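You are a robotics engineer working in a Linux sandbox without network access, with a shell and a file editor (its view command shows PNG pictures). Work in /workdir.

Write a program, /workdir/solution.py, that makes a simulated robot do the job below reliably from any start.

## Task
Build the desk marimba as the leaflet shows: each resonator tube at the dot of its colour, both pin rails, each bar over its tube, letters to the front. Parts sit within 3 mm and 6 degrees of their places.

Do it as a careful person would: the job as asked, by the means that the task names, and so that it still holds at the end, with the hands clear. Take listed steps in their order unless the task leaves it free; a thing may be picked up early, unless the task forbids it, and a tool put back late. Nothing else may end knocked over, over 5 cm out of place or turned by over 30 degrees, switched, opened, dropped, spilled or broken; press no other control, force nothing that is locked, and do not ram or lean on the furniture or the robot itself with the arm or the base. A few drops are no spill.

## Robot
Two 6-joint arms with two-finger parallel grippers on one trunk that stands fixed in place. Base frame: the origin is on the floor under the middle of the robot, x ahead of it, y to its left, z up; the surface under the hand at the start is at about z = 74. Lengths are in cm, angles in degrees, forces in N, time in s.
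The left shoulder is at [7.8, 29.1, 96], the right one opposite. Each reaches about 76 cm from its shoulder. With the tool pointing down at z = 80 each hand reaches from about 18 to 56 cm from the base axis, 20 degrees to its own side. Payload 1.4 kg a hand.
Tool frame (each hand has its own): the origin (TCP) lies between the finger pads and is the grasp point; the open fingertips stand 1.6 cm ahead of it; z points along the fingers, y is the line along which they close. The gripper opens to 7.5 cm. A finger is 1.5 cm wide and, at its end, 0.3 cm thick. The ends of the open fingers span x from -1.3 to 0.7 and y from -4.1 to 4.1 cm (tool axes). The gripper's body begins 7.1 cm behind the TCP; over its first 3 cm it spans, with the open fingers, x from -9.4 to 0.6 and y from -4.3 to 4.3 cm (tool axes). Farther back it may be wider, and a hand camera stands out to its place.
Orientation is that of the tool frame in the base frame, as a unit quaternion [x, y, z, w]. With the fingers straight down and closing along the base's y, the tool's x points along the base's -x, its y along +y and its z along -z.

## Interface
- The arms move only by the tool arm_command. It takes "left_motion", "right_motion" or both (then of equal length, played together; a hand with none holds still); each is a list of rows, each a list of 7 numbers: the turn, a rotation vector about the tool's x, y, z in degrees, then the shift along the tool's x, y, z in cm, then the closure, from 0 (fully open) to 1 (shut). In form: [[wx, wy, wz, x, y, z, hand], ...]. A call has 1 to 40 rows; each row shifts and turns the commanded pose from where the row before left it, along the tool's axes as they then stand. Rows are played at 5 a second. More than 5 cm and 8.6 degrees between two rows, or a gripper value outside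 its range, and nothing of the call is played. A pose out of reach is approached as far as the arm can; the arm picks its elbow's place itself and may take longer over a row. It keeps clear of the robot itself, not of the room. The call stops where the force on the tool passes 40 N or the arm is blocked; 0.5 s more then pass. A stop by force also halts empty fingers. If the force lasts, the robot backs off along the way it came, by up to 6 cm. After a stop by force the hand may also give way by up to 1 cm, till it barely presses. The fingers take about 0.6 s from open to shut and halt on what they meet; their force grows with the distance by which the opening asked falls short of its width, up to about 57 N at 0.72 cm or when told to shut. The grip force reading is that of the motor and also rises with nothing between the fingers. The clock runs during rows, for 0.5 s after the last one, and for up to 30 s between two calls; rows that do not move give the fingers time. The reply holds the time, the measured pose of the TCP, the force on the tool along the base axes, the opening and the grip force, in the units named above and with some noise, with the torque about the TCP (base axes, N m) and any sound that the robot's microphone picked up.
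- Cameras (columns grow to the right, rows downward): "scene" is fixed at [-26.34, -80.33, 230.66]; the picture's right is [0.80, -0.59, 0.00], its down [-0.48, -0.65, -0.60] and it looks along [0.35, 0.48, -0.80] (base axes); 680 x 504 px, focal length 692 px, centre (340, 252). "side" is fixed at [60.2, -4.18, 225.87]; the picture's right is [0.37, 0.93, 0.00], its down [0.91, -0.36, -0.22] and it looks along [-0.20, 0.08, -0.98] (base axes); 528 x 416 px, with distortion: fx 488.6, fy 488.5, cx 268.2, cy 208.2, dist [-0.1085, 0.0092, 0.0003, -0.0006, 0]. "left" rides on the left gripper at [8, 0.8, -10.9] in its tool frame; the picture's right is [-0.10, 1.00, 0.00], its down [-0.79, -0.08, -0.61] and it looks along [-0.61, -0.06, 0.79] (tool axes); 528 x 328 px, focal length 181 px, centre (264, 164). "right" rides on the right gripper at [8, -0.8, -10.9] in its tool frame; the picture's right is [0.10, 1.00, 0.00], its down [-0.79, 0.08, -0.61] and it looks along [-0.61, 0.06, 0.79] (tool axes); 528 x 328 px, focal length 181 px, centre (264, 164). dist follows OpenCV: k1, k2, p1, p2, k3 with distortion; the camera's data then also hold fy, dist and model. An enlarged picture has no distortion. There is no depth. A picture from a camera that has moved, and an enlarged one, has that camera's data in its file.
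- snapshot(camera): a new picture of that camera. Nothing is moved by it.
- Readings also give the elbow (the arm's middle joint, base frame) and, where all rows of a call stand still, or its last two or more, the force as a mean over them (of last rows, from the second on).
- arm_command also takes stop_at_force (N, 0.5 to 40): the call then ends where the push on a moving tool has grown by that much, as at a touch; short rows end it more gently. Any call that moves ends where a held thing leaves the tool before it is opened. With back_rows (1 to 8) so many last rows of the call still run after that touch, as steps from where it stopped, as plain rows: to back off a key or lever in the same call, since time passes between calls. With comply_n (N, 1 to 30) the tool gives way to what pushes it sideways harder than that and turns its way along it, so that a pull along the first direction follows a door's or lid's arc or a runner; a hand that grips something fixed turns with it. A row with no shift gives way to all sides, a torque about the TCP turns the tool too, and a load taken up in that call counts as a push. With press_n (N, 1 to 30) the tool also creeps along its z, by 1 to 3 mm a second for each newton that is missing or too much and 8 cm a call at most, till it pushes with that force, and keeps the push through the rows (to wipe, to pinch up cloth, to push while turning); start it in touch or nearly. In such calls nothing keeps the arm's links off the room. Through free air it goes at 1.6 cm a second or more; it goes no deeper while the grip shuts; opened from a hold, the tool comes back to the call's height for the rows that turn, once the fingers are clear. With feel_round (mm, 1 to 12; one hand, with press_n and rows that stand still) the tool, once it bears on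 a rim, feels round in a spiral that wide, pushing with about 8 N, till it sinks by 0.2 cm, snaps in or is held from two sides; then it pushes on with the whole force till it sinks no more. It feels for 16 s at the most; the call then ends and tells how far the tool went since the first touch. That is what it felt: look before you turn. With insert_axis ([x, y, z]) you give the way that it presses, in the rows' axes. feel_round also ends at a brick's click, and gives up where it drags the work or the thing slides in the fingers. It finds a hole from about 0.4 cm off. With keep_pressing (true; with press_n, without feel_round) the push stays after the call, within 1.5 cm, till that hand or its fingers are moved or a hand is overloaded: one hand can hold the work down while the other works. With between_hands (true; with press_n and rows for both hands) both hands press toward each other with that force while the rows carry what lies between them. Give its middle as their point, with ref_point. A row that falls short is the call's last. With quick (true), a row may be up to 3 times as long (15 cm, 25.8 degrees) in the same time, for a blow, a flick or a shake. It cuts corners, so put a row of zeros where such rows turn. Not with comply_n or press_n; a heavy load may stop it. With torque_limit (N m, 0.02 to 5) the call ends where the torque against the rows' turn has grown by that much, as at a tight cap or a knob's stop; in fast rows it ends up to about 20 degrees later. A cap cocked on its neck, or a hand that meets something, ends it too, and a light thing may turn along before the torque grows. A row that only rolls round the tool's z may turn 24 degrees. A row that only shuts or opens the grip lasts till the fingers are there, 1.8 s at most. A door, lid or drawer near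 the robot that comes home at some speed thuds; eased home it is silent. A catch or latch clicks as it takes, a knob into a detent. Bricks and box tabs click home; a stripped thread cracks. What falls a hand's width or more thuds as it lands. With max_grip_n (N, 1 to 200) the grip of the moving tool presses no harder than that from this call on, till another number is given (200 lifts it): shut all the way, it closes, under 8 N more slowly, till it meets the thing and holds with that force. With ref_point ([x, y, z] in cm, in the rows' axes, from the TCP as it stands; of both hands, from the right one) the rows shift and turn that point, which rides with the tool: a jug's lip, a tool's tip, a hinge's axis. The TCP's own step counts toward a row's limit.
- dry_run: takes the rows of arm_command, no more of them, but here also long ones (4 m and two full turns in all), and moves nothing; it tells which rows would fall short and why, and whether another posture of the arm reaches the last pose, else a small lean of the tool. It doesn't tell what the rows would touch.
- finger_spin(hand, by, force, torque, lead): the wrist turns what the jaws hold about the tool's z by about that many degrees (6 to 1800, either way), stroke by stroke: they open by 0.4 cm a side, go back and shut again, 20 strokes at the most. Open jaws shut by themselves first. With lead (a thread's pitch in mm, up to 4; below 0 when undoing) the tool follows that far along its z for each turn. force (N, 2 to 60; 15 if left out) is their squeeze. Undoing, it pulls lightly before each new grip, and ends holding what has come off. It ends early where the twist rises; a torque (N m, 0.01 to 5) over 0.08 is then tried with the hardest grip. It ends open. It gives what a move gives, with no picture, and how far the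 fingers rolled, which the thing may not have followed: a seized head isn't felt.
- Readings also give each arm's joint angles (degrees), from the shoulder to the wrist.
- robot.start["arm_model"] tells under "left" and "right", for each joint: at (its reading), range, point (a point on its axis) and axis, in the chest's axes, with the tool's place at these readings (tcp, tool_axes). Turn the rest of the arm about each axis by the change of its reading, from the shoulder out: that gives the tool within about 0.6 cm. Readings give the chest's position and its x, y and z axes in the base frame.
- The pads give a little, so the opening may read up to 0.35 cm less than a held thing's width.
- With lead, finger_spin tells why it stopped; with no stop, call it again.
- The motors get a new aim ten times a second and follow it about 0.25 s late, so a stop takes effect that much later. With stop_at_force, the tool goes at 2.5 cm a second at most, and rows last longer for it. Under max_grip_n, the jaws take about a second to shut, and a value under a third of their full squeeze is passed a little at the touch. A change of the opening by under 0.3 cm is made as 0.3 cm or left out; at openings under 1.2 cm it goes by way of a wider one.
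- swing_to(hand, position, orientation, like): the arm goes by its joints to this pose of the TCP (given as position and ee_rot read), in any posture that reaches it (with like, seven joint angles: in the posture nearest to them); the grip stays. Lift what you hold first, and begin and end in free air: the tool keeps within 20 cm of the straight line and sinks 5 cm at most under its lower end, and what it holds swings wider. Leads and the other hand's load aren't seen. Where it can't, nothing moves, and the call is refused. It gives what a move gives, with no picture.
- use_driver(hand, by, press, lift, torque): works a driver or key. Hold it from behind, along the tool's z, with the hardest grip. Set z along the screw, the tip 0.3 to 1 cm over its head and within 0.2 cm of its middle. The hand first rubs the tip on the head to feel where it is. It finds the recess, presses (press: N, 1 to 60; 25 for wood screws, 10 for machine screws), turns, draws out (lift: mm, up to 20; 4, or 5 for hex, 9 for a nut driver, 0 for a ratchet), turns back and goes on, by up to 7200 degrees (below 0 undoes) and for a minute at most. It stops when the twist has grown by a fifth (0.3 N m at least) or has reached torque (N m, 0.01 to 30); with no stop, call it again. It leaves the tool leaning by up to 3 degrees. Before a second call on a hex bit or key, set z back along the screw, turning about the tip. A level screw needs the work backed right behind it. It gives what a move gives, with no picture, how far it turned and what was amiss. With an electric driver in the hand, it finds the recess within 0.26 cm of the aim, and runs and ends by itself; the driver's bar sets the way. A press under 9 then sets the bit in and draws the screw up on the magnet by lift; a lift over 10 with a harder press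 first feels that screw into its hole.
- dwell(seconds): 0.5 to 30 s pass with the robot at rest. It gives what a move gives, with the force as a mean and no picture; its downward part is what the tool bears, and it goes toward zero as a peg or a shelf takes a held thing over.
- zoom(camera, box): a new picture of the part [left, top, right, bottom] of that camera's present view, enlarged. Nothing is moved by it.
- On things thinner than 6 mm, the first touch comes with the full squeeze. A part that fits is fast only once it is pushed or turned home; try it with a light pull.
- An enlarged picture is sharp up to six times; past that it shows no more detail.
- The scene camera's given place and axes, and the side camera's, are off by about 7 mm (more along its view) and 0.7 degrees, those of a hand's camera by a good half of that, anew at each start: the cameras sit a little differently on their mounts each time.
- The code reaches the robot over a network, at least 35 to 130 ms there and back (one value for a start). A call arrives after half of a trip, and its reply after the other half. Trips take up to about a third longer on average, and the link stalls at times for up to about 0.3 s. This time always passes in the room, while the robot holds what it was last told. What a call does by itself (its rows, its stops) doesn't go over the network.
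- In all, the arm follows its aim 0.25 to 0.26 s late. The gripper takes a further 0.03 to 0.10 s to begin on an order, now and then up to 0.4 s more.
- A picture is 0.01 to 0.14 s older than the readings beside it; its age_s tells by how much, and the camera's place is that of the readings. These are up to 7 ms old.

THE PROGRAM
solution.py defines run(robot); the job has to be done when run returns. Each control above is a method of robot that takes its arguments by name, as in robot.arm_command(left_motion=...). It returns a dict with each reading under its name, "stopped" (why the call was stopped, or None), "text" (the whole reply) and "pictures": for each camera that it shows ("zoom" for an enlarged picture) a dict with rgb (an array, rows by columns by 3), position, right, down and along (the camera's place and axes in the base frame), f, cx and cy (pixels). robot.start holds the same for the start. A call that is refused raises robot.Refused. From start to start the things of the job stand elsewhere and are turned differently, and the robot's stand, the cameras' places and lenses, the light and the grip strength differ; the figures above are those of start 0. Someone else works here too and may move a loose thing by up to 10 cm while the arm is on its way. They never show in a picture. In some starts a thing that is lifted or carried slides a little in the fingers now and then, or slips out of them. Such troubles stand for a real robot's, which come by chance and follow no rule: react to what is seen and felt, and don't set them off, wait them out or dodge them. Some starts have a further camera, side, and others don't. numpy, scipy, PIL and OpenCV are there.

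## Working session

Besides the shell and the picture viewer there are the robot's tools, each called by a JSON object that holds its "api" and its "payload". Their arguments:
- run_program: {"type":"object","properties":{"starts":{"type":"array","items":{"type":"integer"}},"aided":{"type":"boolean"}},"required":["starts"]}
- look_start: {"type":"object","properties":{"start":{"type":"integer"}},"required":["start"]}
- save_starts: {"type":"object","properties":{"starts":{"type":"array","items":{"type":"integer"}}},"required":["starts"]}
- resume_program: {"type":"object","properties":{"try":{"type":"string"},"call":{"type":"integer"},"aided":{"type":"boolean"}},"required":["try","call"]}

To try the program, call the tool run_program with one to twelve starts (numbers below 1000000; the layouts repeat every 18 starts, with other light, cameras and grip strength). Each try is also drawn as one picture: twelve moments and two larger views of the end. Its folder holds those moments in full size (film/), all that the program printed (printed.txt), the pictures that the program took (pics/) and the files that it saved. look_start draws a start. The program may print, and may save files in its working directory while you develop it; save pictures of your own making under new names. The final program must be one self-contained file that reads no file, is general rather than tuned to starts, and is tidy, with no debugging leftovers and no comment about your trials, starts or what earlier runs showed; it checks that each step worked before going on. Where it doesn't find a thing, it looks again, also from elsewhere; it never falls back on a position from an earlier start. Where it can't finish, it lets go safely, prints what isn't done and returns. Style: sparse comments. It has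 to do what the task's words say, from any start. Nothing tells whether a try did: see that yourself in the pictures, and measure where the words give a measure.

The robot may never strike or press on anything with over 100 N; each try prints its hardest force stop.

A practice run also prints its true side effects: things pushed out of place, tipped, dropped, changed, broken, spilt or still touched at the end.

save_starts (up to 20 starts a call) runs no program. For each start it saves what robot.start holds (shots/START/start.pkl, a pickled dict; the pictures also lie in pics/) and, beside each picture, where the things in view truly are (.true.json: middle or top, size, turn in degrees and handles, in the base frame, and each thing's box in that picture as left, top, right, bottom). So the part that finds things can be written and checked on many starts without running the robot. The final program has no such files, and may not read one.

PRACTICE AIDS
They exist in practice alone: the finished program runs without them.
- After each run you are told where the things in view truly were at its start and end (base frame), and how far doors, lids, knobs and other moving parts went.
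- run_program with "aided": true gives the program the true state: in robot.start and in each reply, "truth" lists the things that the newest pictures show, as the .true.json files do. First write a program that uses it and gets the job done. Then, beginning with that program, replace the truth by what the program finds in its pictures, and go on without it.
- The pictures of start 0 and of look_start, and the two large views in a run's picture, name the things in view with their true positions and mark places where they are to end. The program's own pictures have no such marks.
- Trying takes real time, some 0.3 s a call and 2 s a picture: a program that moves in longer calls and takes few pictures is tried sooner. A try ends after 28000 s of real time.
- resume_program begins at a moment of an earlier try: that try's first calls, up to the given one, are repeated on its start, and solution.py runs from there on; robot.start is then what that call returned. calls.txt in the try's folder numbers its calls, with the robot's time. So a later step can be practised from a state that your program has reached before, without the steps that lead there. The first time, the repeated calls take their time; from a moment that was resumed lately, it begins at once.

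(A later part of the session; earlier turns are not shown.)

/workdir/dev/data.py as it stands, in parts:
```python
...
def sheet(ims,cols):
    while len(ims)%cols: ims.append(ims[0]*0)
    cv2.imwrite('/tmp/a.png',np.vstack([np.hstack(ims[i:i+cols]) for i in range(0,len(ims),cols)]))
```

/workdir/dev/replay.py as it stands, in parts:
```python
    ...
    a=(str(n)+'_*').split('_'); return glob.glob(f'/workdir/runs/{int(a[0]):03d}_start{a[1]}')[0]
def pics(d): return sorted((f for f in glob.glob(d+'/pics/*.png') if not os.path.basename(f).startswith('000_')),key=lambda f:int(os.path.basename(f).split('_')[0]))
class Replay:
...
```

{"api": "run_program", "payload": {"starts": [200,201,202,203,204,205,206,207,208,209,210,211]}}

```text
start 200: the program ran to its end; ended at 977 s after 701 calls; force stops 0; side effects: none; picture: runs/024_start200/film.png
truly, at the start (base frame, cm): marimba frame middle [47.3, -4.7, 78.9], turned -90.0 degrees; resonator tube middle [30.7, 31.5, 77.7], turned -95.0 degrees; tone bar middle [56.5, -36.2, 74.7], turned -93.0 degrees; resonator tube middle [28.0, -30.2, 77.2], turned -76.0 degrees; tone bar middle [51.7, 25.0, 74.7], turned -94.0 degrees; resonator tube middle [38.5, 18.0, 76.8], turned -84.0 degrees; tone bar middle [49.3, 31.7, 74.7], turned -90.0 degrees; resonator tube middle [39.3, -55.1, 76.6], turned -58.0 degrees; tone bar middle [59.6, -50.7, 74.7], turned -89.0 degrees; resonator tube middle [30.5, 37.3, 76.3], turned -60.0 degrees; tone bar middle [51.5, -28.1, 74.7], turned -98.0 degrees; resonator tube middle [34.6, -32.8, 76.0], turned -109.0 degrees; tone bar middle [47.1, 39.6, 74.7], turned -109.0 degrees; resonator tube middle [29.6, 21.7, 75.7], turned -94.0 degrees; tone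 bar middle [54.1, 19.1, 74.7], turned -90.0 degrees; resonator tube middle [34.2, -41.2, 75.6], turned -96.0 degrees
truly, at the end (base frame, cm): marimba frame middle [47.3, -4.7, 78.9], turned -90.0 degrees; resonator tube middle [47.3, 9.6, 79.1], turned -153.0 degrees; tone bar middle [47.1, 9.8, 84.4], turned -90.0 degrees; resonator tube middle [47.3, 5.5, 79.6], turned 50.0 degrees; tone bar middle [47.3, 5.7, 84.4], turned -90.0 degrees; resonator tube middle [47.3, 1.5, 80.0], turned -106.0 degrees; tone bar middle [47.3, 1.6, 84.4], turned -90.0 degrees; resonator tube middle [47.2, -2.8, 80.1], turned 45.0 degrees; tone bar middle [47.4, -2.5, 84.4], turned -90.0 degrees; resonator tube middle [47.4, -6.8, 80.5], turned -174.0 degrees; tone bar middle [47.3, -6.6, 84.4], turned -90.0 degrees; resonator tube middle [47.4, -10.9, 80.8], turned -23.0 degrees; tone bar middle [47.3, -10.7, 84.4], turned -90.0 degrees; resonator tube middle [47.5, -15.1, 81.0], turned -78.0 degrees; tone bar middle [47.5, -14.8, 84.4], turned -90.0 degrees; resonator tube middle [47.5, -19.1, 81.2], turned 1.0 degrees
The marimba is built.

start 201: the program ran to its end; ended at 1155 s after 797 calls; force stops 0; side effects: none; picture: runs/024_start201/film.png
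truly, at the start (base frame, cm): marimba frame middle [50.0, 16.1, 78.9], turned -88.0 degrees; resonator tube middle [22.8, 53.1, 77.7], turned -99.0 degrees; tone bar middle [43.5, -16.2, 74.7], turned -90.0 degrees; resonator tube middle [27.3, -15.2, 77.2], turned -88.0 degrees; tone bar middle [46.7, 45.2, 74.7], turned -92.0 degrees; resonator tube middle [29.1, 37.0, 76.8], turned -99.0 degrees; tone bar middle [44.4, 51.6, 74.7], turned -87.0 degrees; resonator tube middle [24.0, -32.0, 76.6], turned -92.0 degrees; tone bar middle [43.2, -29.0, 74.7], turned -100.0 degrees; resonator tube middle [38.4, 58.1, 76.3], turned -64.0 degrees; tone bar middle [50.0, -10.1, 74.7], turned -96.0 degrees; resonator tube middle [27.0, -8.4, 76.0], turned -98.0 degrees; tone bar middle [51.3, 58.6, 74.7], turned -98.0 degrees; resonator tube middle [25.1, 45.4, 75.7], turned -80.0 degrees; tone bar middle [44.5, 38.5, 74.7], turned -90.0 degrees; resonator tube middle [27.1, -23.7, 75.6], turned -77.0 degrees
truly, at the end (base frame, cm): marimba frame middle [50.0, 16.1, 78.9], turned -88.0 degrees; resonator tube middle [49.5, 30.5, 79.1], turned 150.0 degrees; tone bar middle [49.4, 30.6, 84.4], turned -88.0 degrees; resonator tube middle [49.6, 26.5, 79.6], turned -75.0 degrees; tone bar middle [49.7, 26.5, 84.4], turned -88.0 degrees; resonator tube middle [49.7, 22.4, 80.0], turned -167.0 degrees; tone bar middle [49.8, 22.4, 84.4], turned -88.0 degrees; resonator tube middle [50.0, 18.3, 80.1], turned -14.0 degrees; tone bar middle [49.9, 18.3, 84.4], turned -88.0 degrees; resonator tube middle [50.1, 14.2, 80.5], turned -158.0 degrees; tone bar middle [50.2, 14.2, 84.4], turned -88.0 degrees; resonator tube middle [50.3, 10.1, 80.8], turned -86.0 degrees; tone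 bar middle [50.3, 10.0, 84.4], turned -89.0 degrees; resonator tube middle [50.3, 6.0, 81.0], turned 139.0 degrees; tone bar middle [50.5, 6.0, 84.4], turned -88.0 degrees; resonator tube middle [50.5, 1.8, 81.2], turned -93.0 degrees
yellow bar: the yellow bar slipped out
blue bar: the blue bar slipped out
pink bar: the pink bar slipped out
The marimba is built.

start 202: the program ran to its end; ended at 916 s after 671 calls; force stops 0; side effects: none; picture: runs/024_start202/film.png
truly, at the start (base frame, cm): marimba frame middle [42.2, 9.0, 78.9], turned -82.0 degrees; resonator tube middle [22.9, 45.8, 77.7], turned -59.0 degrees; tone bar middle [43.2, -22.4, 74.7], turned -90.0 degrees; resonator tube middle [29.2, -20.8, 77.2], turned -97.0 degrees; tone bar middle [37.7, 39.2, 74.7], turned -86.0 degrees; resonator tube middle [18.1, 35.3, 76.8], turned -88.0 degrees; tone bar middle [41.2, 46.9, 74.7], turned -92.0 degrees; resonator tube middle [24.4, -35.5, 76.6], turned -111.0 degrees; tone bar middle [41.1, -36.2, 74.7], turned -117.0 degrees; resonator tube middle [22.8, 54.7, 76.3], turned -76.0 degrees; tone bar middle [45.0, -15.1, 74.7], turned -89.0 degrees; resonator tube middle [23.1, -14.8, 76.0], turned -99.0 degrees; tone bar middle [40.1, 55.9, 74.7], turned -97.0 degrees; resonator tube middle [23.9, 39.4, 75.7], turned -91.0 degrees; tone bar middle [35.3, 32.3, 74.7], turned -90.0 degrees; resonator tube middle [21.8, -28.5, 75.6], turned -102.0 degrees
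truly, at the end (base frame, cm): marimba frame middle [42.2, 9.1, 78.9], turned -82.0 degrees; resonator tube middle [40.3, 23.3, 79.1], turned -154.0 degrees; tone bar middle [40.2, 23.4, 84.4], turned -82.0 degrees; resonator tube middle [40.9, 19.3, 79.6], turned -90.0 degrees; tone bar middle [40.9, 19.2, 84.4], turned -82.0 degrees; resonator tube middle [41.5, 15.2, 80.0], turned 146.0 degrees; tone bar middle [41.4, 15.3, 84.4], turned -82.0 degrees; resonator tube middle [42.1, 11.0, 80.1], turned 51.0 degrees; tone bar middle [41.9, 11.2, 84.4], turned -82.0 degrees; resonator tube middle [42.4, 7.0, 80.5], turned -128.0 degrees; tone bar middle [42.4, 7.2, 84.4], turned -82.0 degrees; resonator tube middle [42.9, 3.0, 80.8], turned -65.0 degrees; tone bar middle [43.0, 3.1, 84.4], turned -82.0 degrees; resonator tube middle [43.5, -1.1, 81.0], turned 143.0 degrees; tone bar middle [43.6, -1.0, 84.4], turned -82.0 degrees; resonator tube middle [44.2, -5.2, 81.2], turned 49.0 degrees
blue bar: the blue bar slipped out
The marimba is built.

start 203: the program ran to its end; ended at 1031 s after 735 calls; force stops 0; side effects: none; picture: runs/024_start203/film.png
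truly, at the start (base frame, cm): marimba frame middle [48.3, 10.9, 78.9], turned -96.0 degrees; resonator tube middle [31.4, 45.6, 77.7], turned -111.0 degrees; tone bar middle [48.6, -22.0, 74.7], turned -88.0 degrees; resonator tube middle [32.6, -20.2, 77.2], turned -103.0 degrees; tone bar middle [47.4, 40.2, 74.7], turned -88.0 degrees; resonator tube middle [29.8, 32.9, 76.8], turned -65.0 degrees; tone bar middle [47.5, 46.8, 74.7], turned -86.0 degrees; resonator tube middle [44.1, -38.4, 76.6], turned -113.0 degrees; tone bar middle [61.0, -37.0, 74.7], turned -92.0 degrees; resonator tube middle [34.0, 54.8, 76.3], turned -109.0 degrees; tone bar middle [47.5, -14.6, 74.7], turned 86.0 degrees; resonator tube middle [33.5, -14.5, 76.0], turned -90.0 degrees; tone bar middle [55.6, 56.8, 74.7], turned -97.0 degrees; resonator tube middle [31.0, 39.3, 75.7], turned -83.0 degrees; tone bar middle [49.9, 34.1, 74.7], turned -94.0 degrees; resonator tube middle [30.5, -29.5, 75.6], turned -95.0 degrees
truly, at the end (base frame, cm): marimba frame middle [48.3, 10.9, 78.9], turned -96.0 degrees; resonator tube middle [49.9, 25.0, 79.1], turned 158.0 degrees; tone bar middle [49.9, 25.3, 84.4], turned -96.0 degrees; resonator tube middle [49.4, 21.1, 79.6], turned -64.0 degrees; tone bar middle [49.4, 21.2, 84.4], turned -96.0 degrees; resonator tube middle [48.9, 17.1, 80.0], turned -141.0 degrees; tone bar middle [48.9, 17.1, 84.4], turned -96.0 degrees; resonator tube middle [48.6, 13.0, 80.1], turned -51.0 degrees; tone bar middle [48.5, 13.0, 84.4], turned -96.0 degrees; resonator tube middle [48.1, 8.9, 80.5], turned 149.0 degrees; tone bar middle [48.2, 9.0, 84.4], turned -96.0 degrees; resonator tube middle [47.6, 4.8, 80.8], turned -98.0 degrees; tone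 bar middle [47.7, 4.9, 84.4], turned -96.0 degrees; resonator tube middle [47.2, 0.8, 81.0], turned 164.0 degrees; tone bar middle [47.4, 0.8, 84.4], turned -96.0 degrees; resonator tube middle [46.8, -3.5, 81.2], turned -32.0 degrees
yellow tube: the yellow tube is not where it was
The marimba is built.

start 204: the program ran to its end; ended at 1167 s after 752 calls; force stops 0; side effects: none; picture: runs/024_start204/film.png
truly, at the start (base frame, cm): marimba frame middle [44.9, 4.6, 78.9], turned -112.0 degrees; resonator tube middle [23.4, 42.2, 77.7], turned -99.0 degrees; tone bar middle [42.4, -26.5, 74.7], turned -88.0 degrees; resonator tube middle [19.4, -24.8, 77.2], turned -99.0 degrees; tone bar middle [41.0, 34.1, 74.7], turned -89.0 degrees; resonator tube middle [22.7, 29.3, 76.8], turned -73.0 degrees; tone bar middle [40.7, 41.4, 74.7], turned -97.0 degrees; resonator tube middle [24.6, -39.0, 76.6], turned -92.0 degrees; tone bar middle [46.0, -39.5, 74.7], turned -104.0 degrees; resonator tube middle [24.0, 50.9, 76.3], turned -54.0 degrees; tone bar middle [37.9, -20.5, 74.7], turned -86.0 degrees; resonator tube middle [19.6, -19.1, 76.0], turned -104.0 degrees; tone bar middle [43.8, 52.0, 74.7], turned -96.0 degrees; resonator tube middle [17.8, 35.5, 75.7], turned -99.0 degrees; tone bar middle [40.8, 28.1, 74.7], turned -91.0 degrees; resonator tube middle [22.2, -33.0, 75.6], turned -86.0 degrees
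truly, at the end (base frame, cm): marimba frame middle [45.0, 4.6, 78.9], turned -112.0 degrees; resonator tube middle [50.3, 18.0, 79.1], turned 174.0 degrees; tone bar middle [50.3, 18.1, 84.4], turned -112.0 degrees; resonator tube middle [48.8, 14.2, 79.6], turned 46.0 degrees; tone bar middle [48.7, 14.3, 84.4], turned -112.0 degrees; resonator tube middle [47.3, 10.3, 80.0], turned -120.0 degrees; tone bar middle [47.4, 10.5, 84.4], turned -112.0 degrees; resonator tube middle [45.6, 6.5, 80.1], turned 36.0 degrees; tone bar middle [45.7, 6.7, 84.4], turned -112.0 degrees; resonator tube middle [44.2, 2.8, 80.5], turned -159.0 degrees; tone bar middle [44.2, 2.9, 84.4], turned -112.0 degrees; resonator tube middle [42.6, -1.1, 80.8], turned -158.0 degrees; tone bar middle [42.7, -0.9, 84.4], turned -112.0 degrees; resonator tube middle [41.2, -5.0, 81.0], turned 108.0 degrees; tone bar middle [41.3, -4.8, 84.4], turned -112.0 degrees; resonator tube middle [39.5, -8.7, 81.2], turned -59.0 degrees
red tube: the frame is not where it was
The marimba is built.

start 205: the program ran to its end; ended at 1122 s after 787 calls; force stops 0; side effects: none; picture: runs/024_start205/film.png
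truly, at the start (base frame, cm): marimba frame middle [37.7, 1.0, 78.9], turned -90.0 degrees; resonator tube middle [23.0, 37.0, 77.7], turned -105.0 degrees; tone bar middle [47.7, -30.3, 74.7], turned -95.0 degrees; resonator tube middle [29.6, -30.0, 77.2], turned -83.0 degrees; tone bar middle [45.9, 28.9, 74.7], turned -91.0 degrees; resonator tube middle [22.2, 23.5, 76.8], turned -102.0 degrees; tone bar middle [38.8, 35.4, 74.7], turned -88.0 degrees; resonator tube middle [22.3, -44.4, 76.6], turned -77.0 degrees; tone bar middle [36.6, -44.2, 74.7], turned -99.0 degrees; tone bar middle [36.7, -22.9, 74.7], turned -89.0 degrees; resonator tube middle [18.5, -24.2, 76.0], turned -95.0 degrees; tone bar middle [41.1, 46.4, 74.7], turned -122.0 degrees; resonator tube middle [24.6, 30.2, 75.7], turned -125.0 degrees; tone bar middle [38.6, 23.3, 74.7], turned -91.0 degrees; resonator tube middle [21.1, -38.1, 75.6], turned -65.0 degrees; tone bar middle [48.3, -36.9, 74.7], turned -95.0 degrees
truly, at the end (base frame, cm): marimba frame middle [37.7, 1.0, 78.9], turned -90.0 degrees; resonator tube middle [37.6, 15.3, 79.1], turned 156.0 degrees; tone bar middle [37.5, 15.4, 84.4], turned -90.0 degrees; resonator tube middle [37.6, 11.3, 79.6], turned 19.0 degrees; tone bar middle [37.5, 11.4, 84.4], turned -90.0 degrees; resonator tube middle [37.6, 7.2, 80.0], turned 165.0 degrees; tone bar middle [37.6, 7.3, 84.4], turned -90.0 degrees; resonator tube middle [37.6, 2.9, 80.1], turned 64.0 degrees; tone bar middle [37.7, 3.2, 84.4], turned -90.0 degrees; resonator tube middle [37.5, -1.1, 80.5], turned 166.0 degrees; tone bar middle [37.7, -0.9, 84.4], turned -90.0 degrees; resonator tube middle [37.8, -5.1, 80.8], turned -141.0 degrees; tone bar middle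 [37.8, -5.0, 84.4], turned -90.0 degrees; resonator tube middle [37.6, -9.2, 81.0], turned -105.0 degrees; tone bar middle [37.7, -9.1, 84.4], turned -90.0 degrees; resonator tube middle [37.7, -13.5, 81.2], turned -11.0 degrees
red tube: the red tube has shifted in the fingers
red tube: the red tube is not where it was
red tube: the red tube is not where it was
The marimba is built.

start 206: the program ran to its end; ended at 1056 s after 776 calls; force stops 0; side effects: none; picture: runs/024_start206/film.png
truly, at the start (base frame, cm): marimba frame middle [47.2, 15.8, 78.9], turned -98.0 degrees; resonator tube middle [34.9, 58.1, 77.7], turned -112.0 degrees; tone bar middle [45.6, -16.3, 74.7], turned -92.0 degrees; resonator tube middle [26.8, -15.7, 77.2], turned -102.0 degrees; tone bar middle [54.4, 43.7, 74.7], turned -89.0 degrees; resonator tube middle [25.2, 38.0, 76.8], turned -63.0 degrees; tone bar middle [46.4, 51.9, 74.7], turned -87.0 degrees; resonator tube middle [31.4, -32.7, 76.6], turned -68.0 degrees; tone bar middle [48.3, -28.0, 74.7], turned -87.0 degrees; resonator tube middle [27.8, 56.5, 76.3], turned -81.0 degrees; tone bar middle [47.8, -8.3, 74.7], turned -100.0 degrees; resonator tube middle [22.6, -7.4, 76.0], turned -91.0 degrees; tone bar middle [47.7, 59.5, 74.7], turned -103.0 degrees; resonator tube middle [32.4, 47.6, 75.7], turned -56.0 degrees; tone bar middle [44.5, 38.5, 74.7], turned -90.0 degrees; resonator tube middle [24.1, -24.6, 75.6], turned -74.0 degrees
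truly, at the end (base frame, cm): marimba frame middle [47.2, 15.8, 78.9], turned -98.0 degrees; resonator tube middle [49.2, 30.0, 79.1], turned -99.0 degrees; tone bar middle [49.2, 30.2, 84.4], turned -98.0 degrees; resonator tube middle [48.7, 26.0, 79.6], turned -102.0 degrees; tone bar middle [48.6, 26.2, 84.4], turned -98.0 degrees; resonator tube middle [48.0, 22.0, 80.0], turned 165.0 degrees; tone bar middle [48.1, 22.1, 84.4], turned -98.0 degrees; resonator tube middle [47.3, 17.8, 80.1], turned -53.0 degrees; tone bar middle [47.5, 18.0, 84.4], turned -98.0 degrees; resonator tube middle [46.8, 13.9, 80.5], turned 167.0 degrees; tone bar middle [46.9, 14.0, 84.4], turned -98.0 degrees; resonator tube middle [46.4, 9.7, 80.8], turned -154.0 degrees; tone bar middle [46.3, 9.9, 84.4], turned -98.0 degrees; resonator tube middle [45.7, 5.7, 81.0], turned -158.0 degrees; tone bar middle [45.8, 5.8, 84.4], turned -98.0 degrees; resonator tube middle [45.2, 1.7, 81.2], turned -98.0 degrees
The marimba is built.

start 207: the program ran to its end; ended at 1044 s after 720 calls; force stops 0; side effects: none; picture: runs/024_start207/film.png
truly, at the start (base frame, cm): marimba frame middle [47.8, -1.9, 78.9], turned -91.0 degrees; resonator tube middle [23.8, 36.2, 77.7], turned -101.0 degrees; tone bar middle [45.5, -30.1, 74.7], turned -91.0 degrees; resonator tube middle [23.1, -33.2, 77.2], turned -82.0 degrees; tone bar middle [52.2, 29.7, 74.7], turned -83.0 degrees; resonator tube middle [30.3, 23.7, 76.8], turned -91.0 degrees; tone bar middle [44.2, 36.5, 74.7], turned -89.0 degrees; resonator tube middle [38.9, -45.2, 76.6], turned -97.0 degrees; tone bar middle [55.1, -47.3, 74.7], turned -113.0 degrees; resonator tube middle [30.1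, 35.6, 76.3], turned -113.0 degrees; tone bar middle [45.6, -24.4, 74.7], turned -87.0 degrees; resonator tube middle [32.0, -22.2, 76.0], turned -86.0 degrees; tone bar middle [44.8, 45.6, 74.7], turned -76.0 degrees; resonator tube middle [23.0, 25.4, 75.7], turned -96.0 degrees; tone bar middle [47.3, 22.0, 74.7], turned -84.0 degrees; resonator tube middle [24.8, -39.6, 75.6], turned -113.0 degrees
truly, at the end (base frame, cm): marimba frame middle [47.8, -1.9, 78.9], turned -91.0 degrees; resonator tube middle [48.1, 12.6, 79.1], turned -138.0 degrees; tone bar middle [48.2, 12.6, 84.4], turned -91.0 degrees; resonator tube middle [48.0, 8.4, 79.6], turned 62.0 degrees; tone bar middle [47.9, 8.5, 84.4], turned -91.0 degrees; resonator tube middle [47.9, 4.4, 80.0], turned -112.0 degrees; tone bar middle [47.9, 4.4, 84.4], turned -91.0 degrees; resonator tube middle [47.9, 0.1, 80.1], turned -18.0 degrees; tone bar middle [47.7, 0.3, 84.4], turned -91.0 degrees; resonator tube middle [47.7, -3.9, 80.5], turned 124.0 degrees; tone bar middle [47.6, -3.8, 84.4], turned -91.0 degrees; resonator tube middle [47.5, -8.1, 80.8], turned -31.0 degrees; tone bar middle [47.6, -7.9, 84.4], turned -91.0 degrees; resonator tube middle [47.4, -12.2, 81.0], turned -140.0 degrees; tone bar middle [47.4, -12.0, 84.4], turned -91.0 degrees; resonator tube middle [47.4, -16.3, 81.2], turned 38.0 degrees
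The marimba is built.

start 208: the program ran to its end; ended at 961 s after 672 calls; force stops 0; side effects: none; picture: runs/024_start208/film.png
truly, at the start (base frame, cm): marimba frame middle [48.6, -0.5, 78.9], turned -84.0 degrees; resonator tube middle [34.5, 33.7, 77.7], turned -95.0 degrees; tone bar middle [42.7, -31.3, 74.7], turned -94.0 degrees; resonator tube middle [22.8, -24.1, 77.2], turned -84.0 degrees; tone bar middle [48.6, 30.0, 74.7], turned -91.0 degrees; resonator tube middle [34.0, 25.5, 76.8], turned -94.0 degrees; tone bar middle [49.2, 36.3, 74.7], turned -89.0 degrees; resonator tube middle [27.9, -48.1, 76.6], turned -124.0 degrees; tone bar middle [48.1, -44.1, 74.7], turned -79.0 degrees; resonator tube middle [24.8, 42.1, 76.3], turned -126.0 degrees; tone bar middle [42.6, -23.3, 74.7], turned -89.0 degrees; resonator tube middle [28.6, -24.7, 76.0], turned -102.0 degrees; tone bar middle [49.8, 46.4, 74.7], turned -80.0 degrees; resonator tube middle [28.0, 24.6, 75.7], turned -96.0 degrees; tone bar middle [50.4, 22.6, 74.7], turned -89.0 degrees; resonator tube middle [25.5, -38.1, 75.6], turned -53.0 degrees
truly, at the end (base frame, cm): marimba frame middle [48.6, -0.5, 78.9], turned -84.0 degrees; tone bar middle [47.0, 13.9, 84.4], turned -84.0 degrees; resonator tube middle [47.6, 9.7, 79.6], turned -120.0 degrees; tone bar middle [47.6, 9.9, 84.4], turned -84.0 degrees; resonator tube middle [47.9, 5.7, 80.0], turned -136.0 degrees; tone bar middle [48.0, 5.8, 84.4], turned -84.0 degrees; resonator tube middle [48.5, 1.5, 80.1], turned 14.0 degrees; tone bar middle [48.3, 1.7, 84.4], turned -84.0 degrees; resonator tube middle [48.9, -2.6, 80.5], turned 93.0 degrees; tone bar middle [48.7, -2.4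, 84.4], turned -84.0 degrees; resonator tube middle [49.3, -6.6, 80.8], turned -81.0 degrees; tone bar middle [49.2, -6.4, 84.4], turned -84.0 degrees; resonator tube middle [49.8, -10.7, 81.0], turned -80.0 degrees; tone bar middle [49.7, -10.5, 84.4], turned -84.0 degrees; resonator tube middle [50.2, -14.8, 81.2], turned 93.0 degrees; tone bar middle [50.1, -14.8, 84.4], turned -84.0 degrees
The marimba is built.

start 209: the program ran to its end; ended at 1174 s after 759 calls; force stops 0; side effects: none; picture: runs/024_start209/film.png
truly, at the start (base frame, cm): marimba frame middle [44.4, 0.7, 78.9], turned -102.0 degrees; resonator tube middle [19.6, 36.2, 77.7], turned -80.0 degrees; tone bar middle [41.1, -30.2, 74.7], turned -94.0 degrees; resonator tube middle [25.5, -31.4, 77.2], turned -77.0 degrees; tone bar middle [40.1, 30.5, 74.7], turned -88.0 degrees; resonator tube middle [27.6, 24.2, 76.8], turned -97.0 degrees; tone bar middle [37.5, 36.9, 74.7], turned -94.0 degrees; resonator tube middle [34.1, -47.4, 76.6], turned -86.0 degrees; tone bar middle [50.3, -45.4, 74.7], turned -84.0 degrees; resonator tube middle [26.5, 45.7, 76.3], turned -83.0 degrees; tone bar middle [42.5, -23.2, 74.7], turned -92.0 degrees; resonator tube middle [26.1, -23.5, 76.0], turned -101.0 degrees; tone bar middle [41.6, 47.6, 74.7], turned -105.0 degrees; resonator tube middle [19.6, 25.8, 75.7], turned -83.0 degrees; tone bar middle [40.0, 24.9, 74.7], turned -90.0 degrees; resonator tube middle [27.0, -39.9, 75.6], turned -74.0 degrees
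truly, at the end (base frame, cm): marimba frame middle [44.4, 0.7, 78.9], turned -102.0 degrees; tone bar middle [47.5, 14.9, 84.4], turned -102.0 degrees; resonator tube middle [46.6, 10.7, 79.6], turned 44.0 degrees; tone bar middle [46.6, 10.9, 84.4], turned -102.0 degrees; resonator tube middle [45.7, 6.9, 80.0], turned -147.0 degrees; tone bar middle [45.8, 6.9, 84.4], turned -102.0 degrees; resonator tube middle [44.8, 2.7, 80.1], turned -6.0 degrees; tone bar middle [44.9, 2.9, 84.4], turned -102.0 degrees; resonator tube middle [43.9, -1.1, 80.5], turned 124.0 degrees; tone bar middle [44.0, -1.1, 84.4], turned -102.0 degrees; resonator tube middle [43.1, -5.3, 80.8], turned -79.0 degrees; tone bar middle [43.3, -5.1, 84.4], turned -102.0 degrees; resonator tube middle [42.2, -9.3, 81.0], turned 138.0 degrees; tone bar middle [42.2, -9.1, 84.4], turned -102.0 degrees; resonator tube middle [41.5, -13.4, 81.2], turned 50.0 degrees; tone bar middle [41.4, -13.2, 84.4], turned -102.0 degrees
purple tube: the place of the purple tube is out of reach
rear rail: the place of the rear rail is out of reach
The marimba is built.

start 210: the program ran to its end; ended at 997 s after 698 calls; force stops 0; side effects: none; picture: runs/024_start210/film.png
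truly, at the start (base frame, cm): marimba frame middle [47.9, -0.7, 78.9], turned -87.0 degrees; resonator tube middle [23.9, 36.3, 77.7], turned -86.0 degrees; tone bar middle [45.5, -31.1, 74.7], turned -85.0 degrees; resonator tube middle [23.0, -22.6, 77.2], turned -80.0 degrees; tone bar middle [44.3, 29.7, 74.7], turned -93.0 degrees; resonator tube middle [30.0, 22.8, 76.8], turned -70.0 degrees; tone bar middle [42.7, 35.8, 74.7], turned -91.0 degrees; resonator tube middle [33.4, -44.5, 76.6], turned -70.0 degrees; tone bar middle [47.6, -45.3, 74.7], turned -103.0 degrees; resonator tube middle [32.3, 42.2, 76.3], turned -79.0 degrees; tone bar middle [50.0, -23.3, 74.7], turned -89.0 degrees; resonator tube middle [35.4, -20.7, 76.0], turned -106.0 degrees; tone bar middle [45.9, 43.7, 74.7], turned -86.0 degrees; resonator tube middle [26.7, 29.5, 75.7], turned -114.0 degrees; tone bar middle [48.6, 23.8, 74.7], turned -93.0 degrees; resonator tube middle [30.4, -38.0, 75.6], turned -83.0 degrees
truly, at the end (base frame, cm): marimba frame middle [47.9, -0.7, 78.9], turned -87.0 degrees; resonator tube middle [47.1, 13.6, 79.1], turned 168.0 degrees; tone bar middle [47.3, 13.8, 84.4], turned -87.0 degrees; resonator tube middle [47.4, 9.5, 79.6], turned -22.0 degrees; tone bar middle [47.5, 9.7, 84.4], turned -87.0 degrees; resonator tube middle [47.6, 5.5, 80.0], turned -92.0 degrees; tone bar middle [47.6, 5.6, 84.4], turned -87.0 degrees; resonator tube middle [47.8, 1.3, 80.1], turned 24.0 degrees; tone bar middle [47.7, 1.5, 84.4], turned -87.0 degrees; resonator tube middle [48.1, -2.7, 80.5], turned -173.0 degrees; tone bar middle [48.1, -2.6, 84.4], turned -87.0 degrees; resonator tube middle [48.3, -6.9, 80.8], turned -48.0 degrees; tone bar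 middle [48.2, -6.7, 84.4], turned -87.0 degrees; resonator tube middle [48.5, -11.0, 81.0], turned 118.0 degrees; tone bar middle [48.4, -10.8, 84.4], turned -87.0 degrees; resonator tube middle [48.5, -15.1, 81.2], turned 15.0 degrees
The marimba is built.

start 211: the program ran to its end; ended at 895 s after 669 calls; force stops 0; side effects: none; picture: runs/024_start211/film.png
truly, at the start (base frame, cm): marimba frame middle [39.8, 9.8, 78.9], turned -94.0 degrees; resonator tube middle [21.0, 47.4, 77.7], turned -89.0 degrees; tone bar middle [44.1, -21.1, 74.7], turned -85.0 degrees; resonator tube middle [27.4, -21.2, 77.2], turned -91.0 degrees; tone bar middle [40.0, 39.0, 74.7], turned -88.0 degrees; resonator tube middle [19.5, 30.5, 76.8], turned -104.0 degrees; tone bar middle [37.5, 46.5, 74.7], turned -94.0 degrees; resonator tube middle [28.0, -38.5, 76.6], turned -112.0 degrees; tone bar middle [47.8, -33.5, 74.7], turned -94.0 degrees; resonator tube middle [18.0, 54.4, 76.3], turned -103.0 degrees; tone bar middle [48.2, -13.8, 74.7], turned -94.0 degrees; resonator tube middle [32.1, -14.5, 76.0], turned -82.0 degrees; tone bar middle [37.4, 55.0, 74.7], turned -73.0 degrees; resonator tube middle [22.5, 37.5, 75.7], turned -76.0 degrees; tone bar middle [39.5, 33.5, 74.7], turned -90.0 degrees; resonator tube middle [20.0, -25.9, 75.6], turned -127.0 degrees
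truly, at the end (base frame, cm): marimba frame middle [39.8, 9.8, 78.9], turned -94.0 degrees; resonator tube middle [40.9, 24.2, 79.1], turned 163.0 degrees; tone bar middle [40.8, 24.2, 84.4], turned -94.0 degrees; resonator tube middle [40.5, 20.1, 79.6], turned -108.0 degrees; tone bar middle [40.4, 20.1, 84.4], turned -94.0 degrees; resonator tube middle [40.3, 16.0, 80.0], turned -171.0 degrees; tone bar middle [40.3, 16.1, 84.4], turned -94.0 degrees; resonator tube middle [39.8, 11.8, 80.1], turned 14.0 degrees; tone bar middle [39.9, 12.0, 84.4], turned -94.0 degrees; resonator tube middle [39.7, 7.7, 80.5], turned -149.0 degrees; tone bar middle [39.6, 7.9, 84.4], turned -94.0 degrees; resonator tube middle [39.3, 3.6, 80.8], turned -31.0 degrees; tone bar middle [39.3, 3.8, 84.4], turned -94.0 degrees; resonator tube middle [39.0, -0.4, 81.0], turned -114.0 degrees; tone bar middle [39.1, -0.3, 84.4], turned -94.0 degrees; resonator tube middle [38.7, -4.5, 81.2], turned 178.0 degrees
green bar: the green bar is not held as it should be
While letting go: the green bar slipped out
The marimba is built.
```

View /workdir/runs/024_start211/film.png

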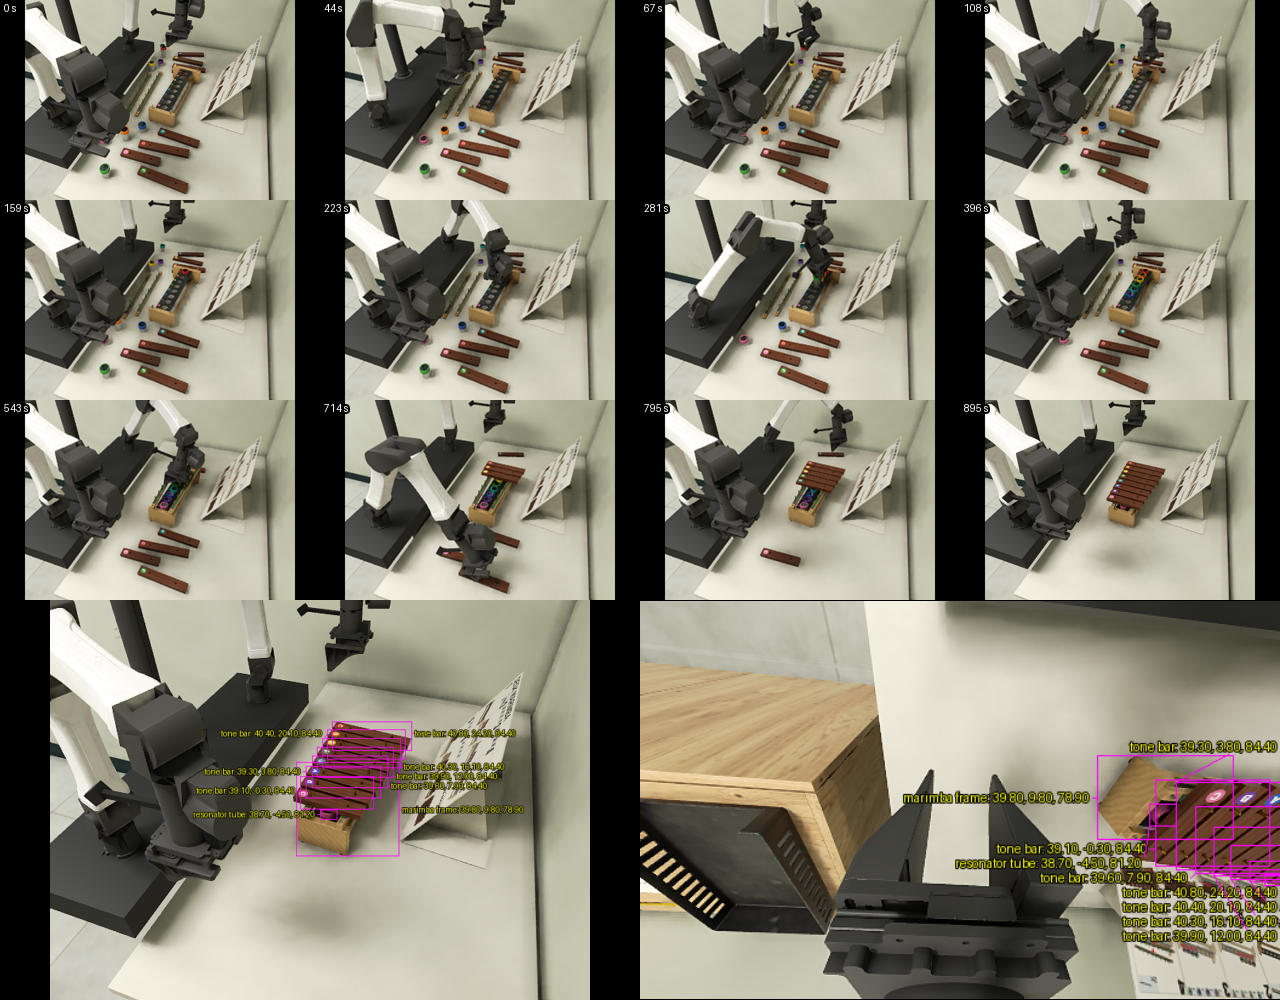

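```bash
cd /workdir && cp solution.py /tmp/solution_024.py && cp -r src /tmp/src_024 && ls runs/024_start211 runs/024_start211/film && df -h /workdir | tail -1
```

```text
runs/024_start211:
calls.txt
film
film.png
pics
printed.txt
solution.py

runs/024_start211/film:
00_0s.png
01_44s.png
02_67s.png
03_108s.png
04_159s.png
05_223s.png
06_281s.png
07_396s.png
08_543s.png
09_714s.png
10_795s.png
11_895s.png
/dev/vda        252G   13G   69G  16% /
```

```bash
cd /workdir && cat > dev/ends.py <<'E'
import sys, glob, cv2, numpy as np, os
run = sys.argv[1]; tiles = []
for d in sorted(glob.glob(f"runs/{run}_start*")):
    pics = sorted(p for p in glob.glob(d + "/pics/*.png"))
    pics.sort(key=lambda p: int(os.path.basename(p).split("_")[0]))
    whole = [p for p in pics if "zoom" not in p][-1]
    im = cv2.imread(whole)
    h, w = im.shape[:2]
    im = cv2.resize(im[:int(h * 0.62), int(w * 0.1):int(w * 0.9)], (560, 270), interpolation=cv2.INTER_CUBIC)
    cv2.putText(im, d.split("start")[1], (5, 20), 0, 0.7, (255, 0, 0), 2)
    tiles.append(im)
while len(tiles) % 3: tiles.append(0 * tiles[0])
cv2.imwrite("/tmp/a.png", np.vstack([np.hstack(tiles[i:i + 3]) for i in range(0, len(tiles), 3)]))
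E
python3 dev/ends.py 024; ls runs/024_start211/pics | tail -5
```

```text
719_left.png
720_zoom.json
720_zoom.png
721_zoom.json
721_zoom.png
```

View /tmp/a.png

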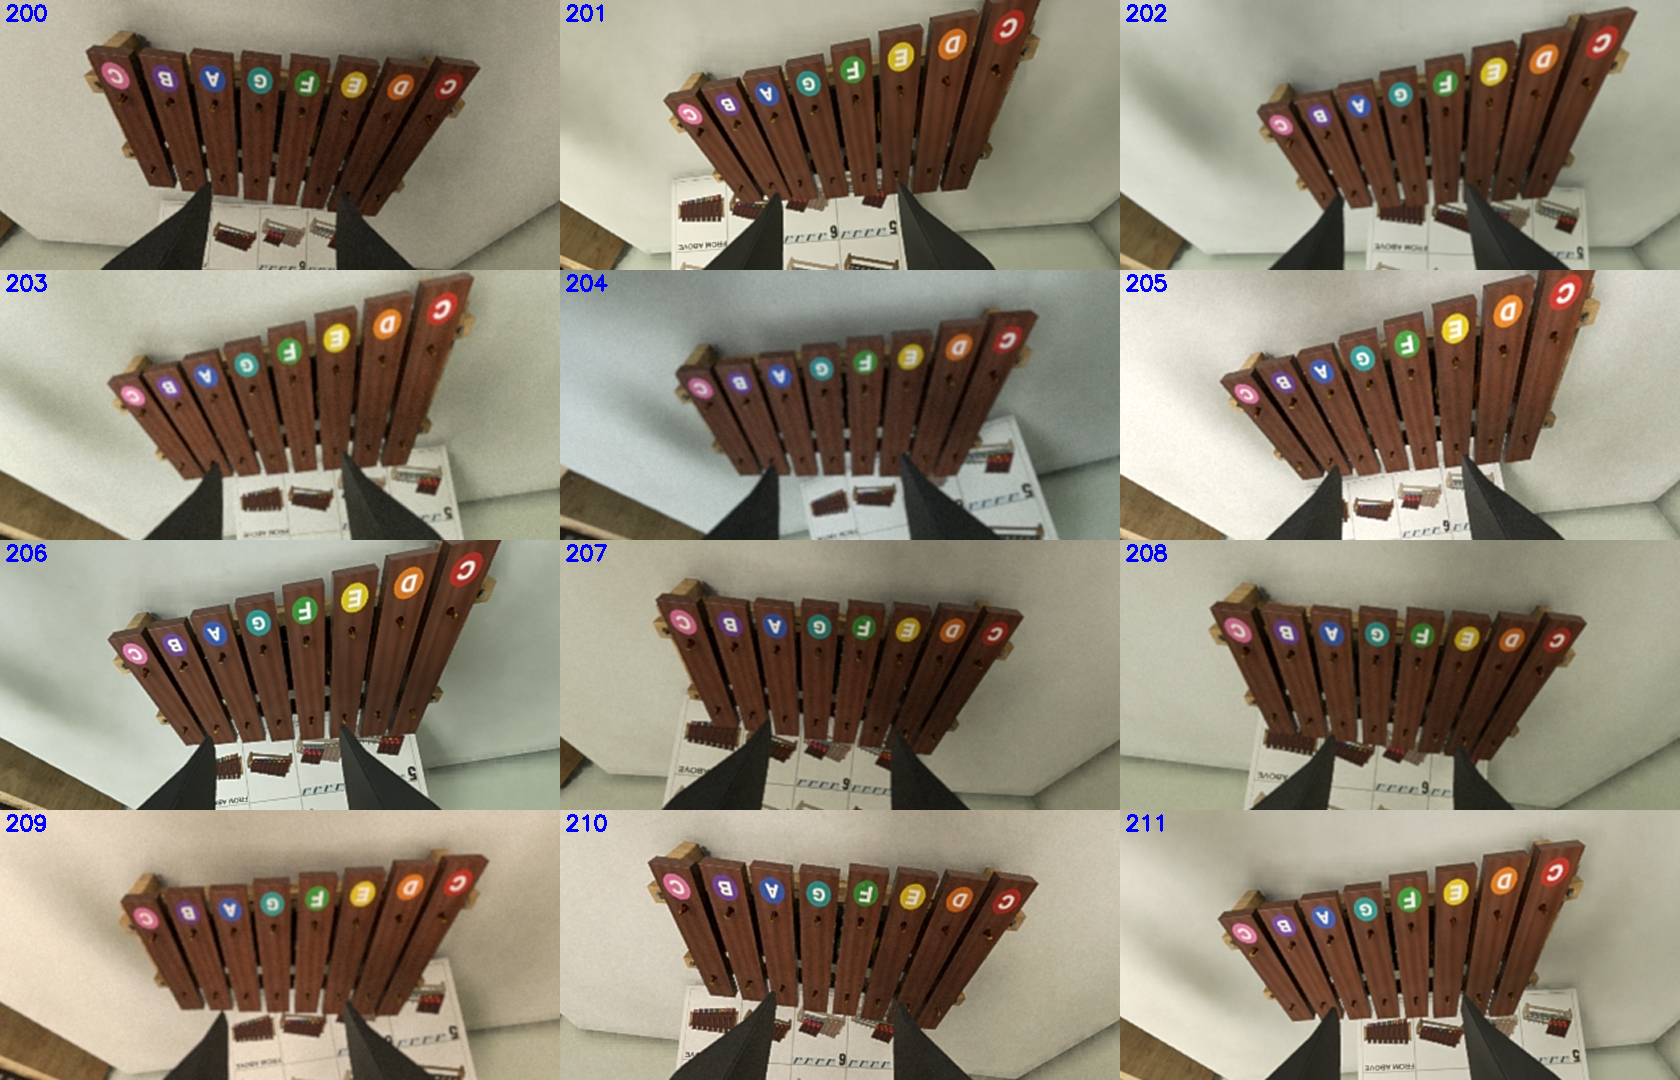

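```bash
cd /workdir && cmp solution.py runs/024_start211/solution.py && echo same && ls runs | tail -3 && grep -nE "dbg|log\(|open\(|truth|imwrite" solution.py; awk 'length>120' solution.py | wc -l
```

```text
same
024_start209
024_start210
024_start211
354:    return (0.707 * (red - blue) + 0.408j * (2 * green - red - blue)) / total, np.log(total / 3)
590:            score += weight * np.log(np.where(view.free[cells], share[cells], 0.3).mean(1) + 0.05)
0
```

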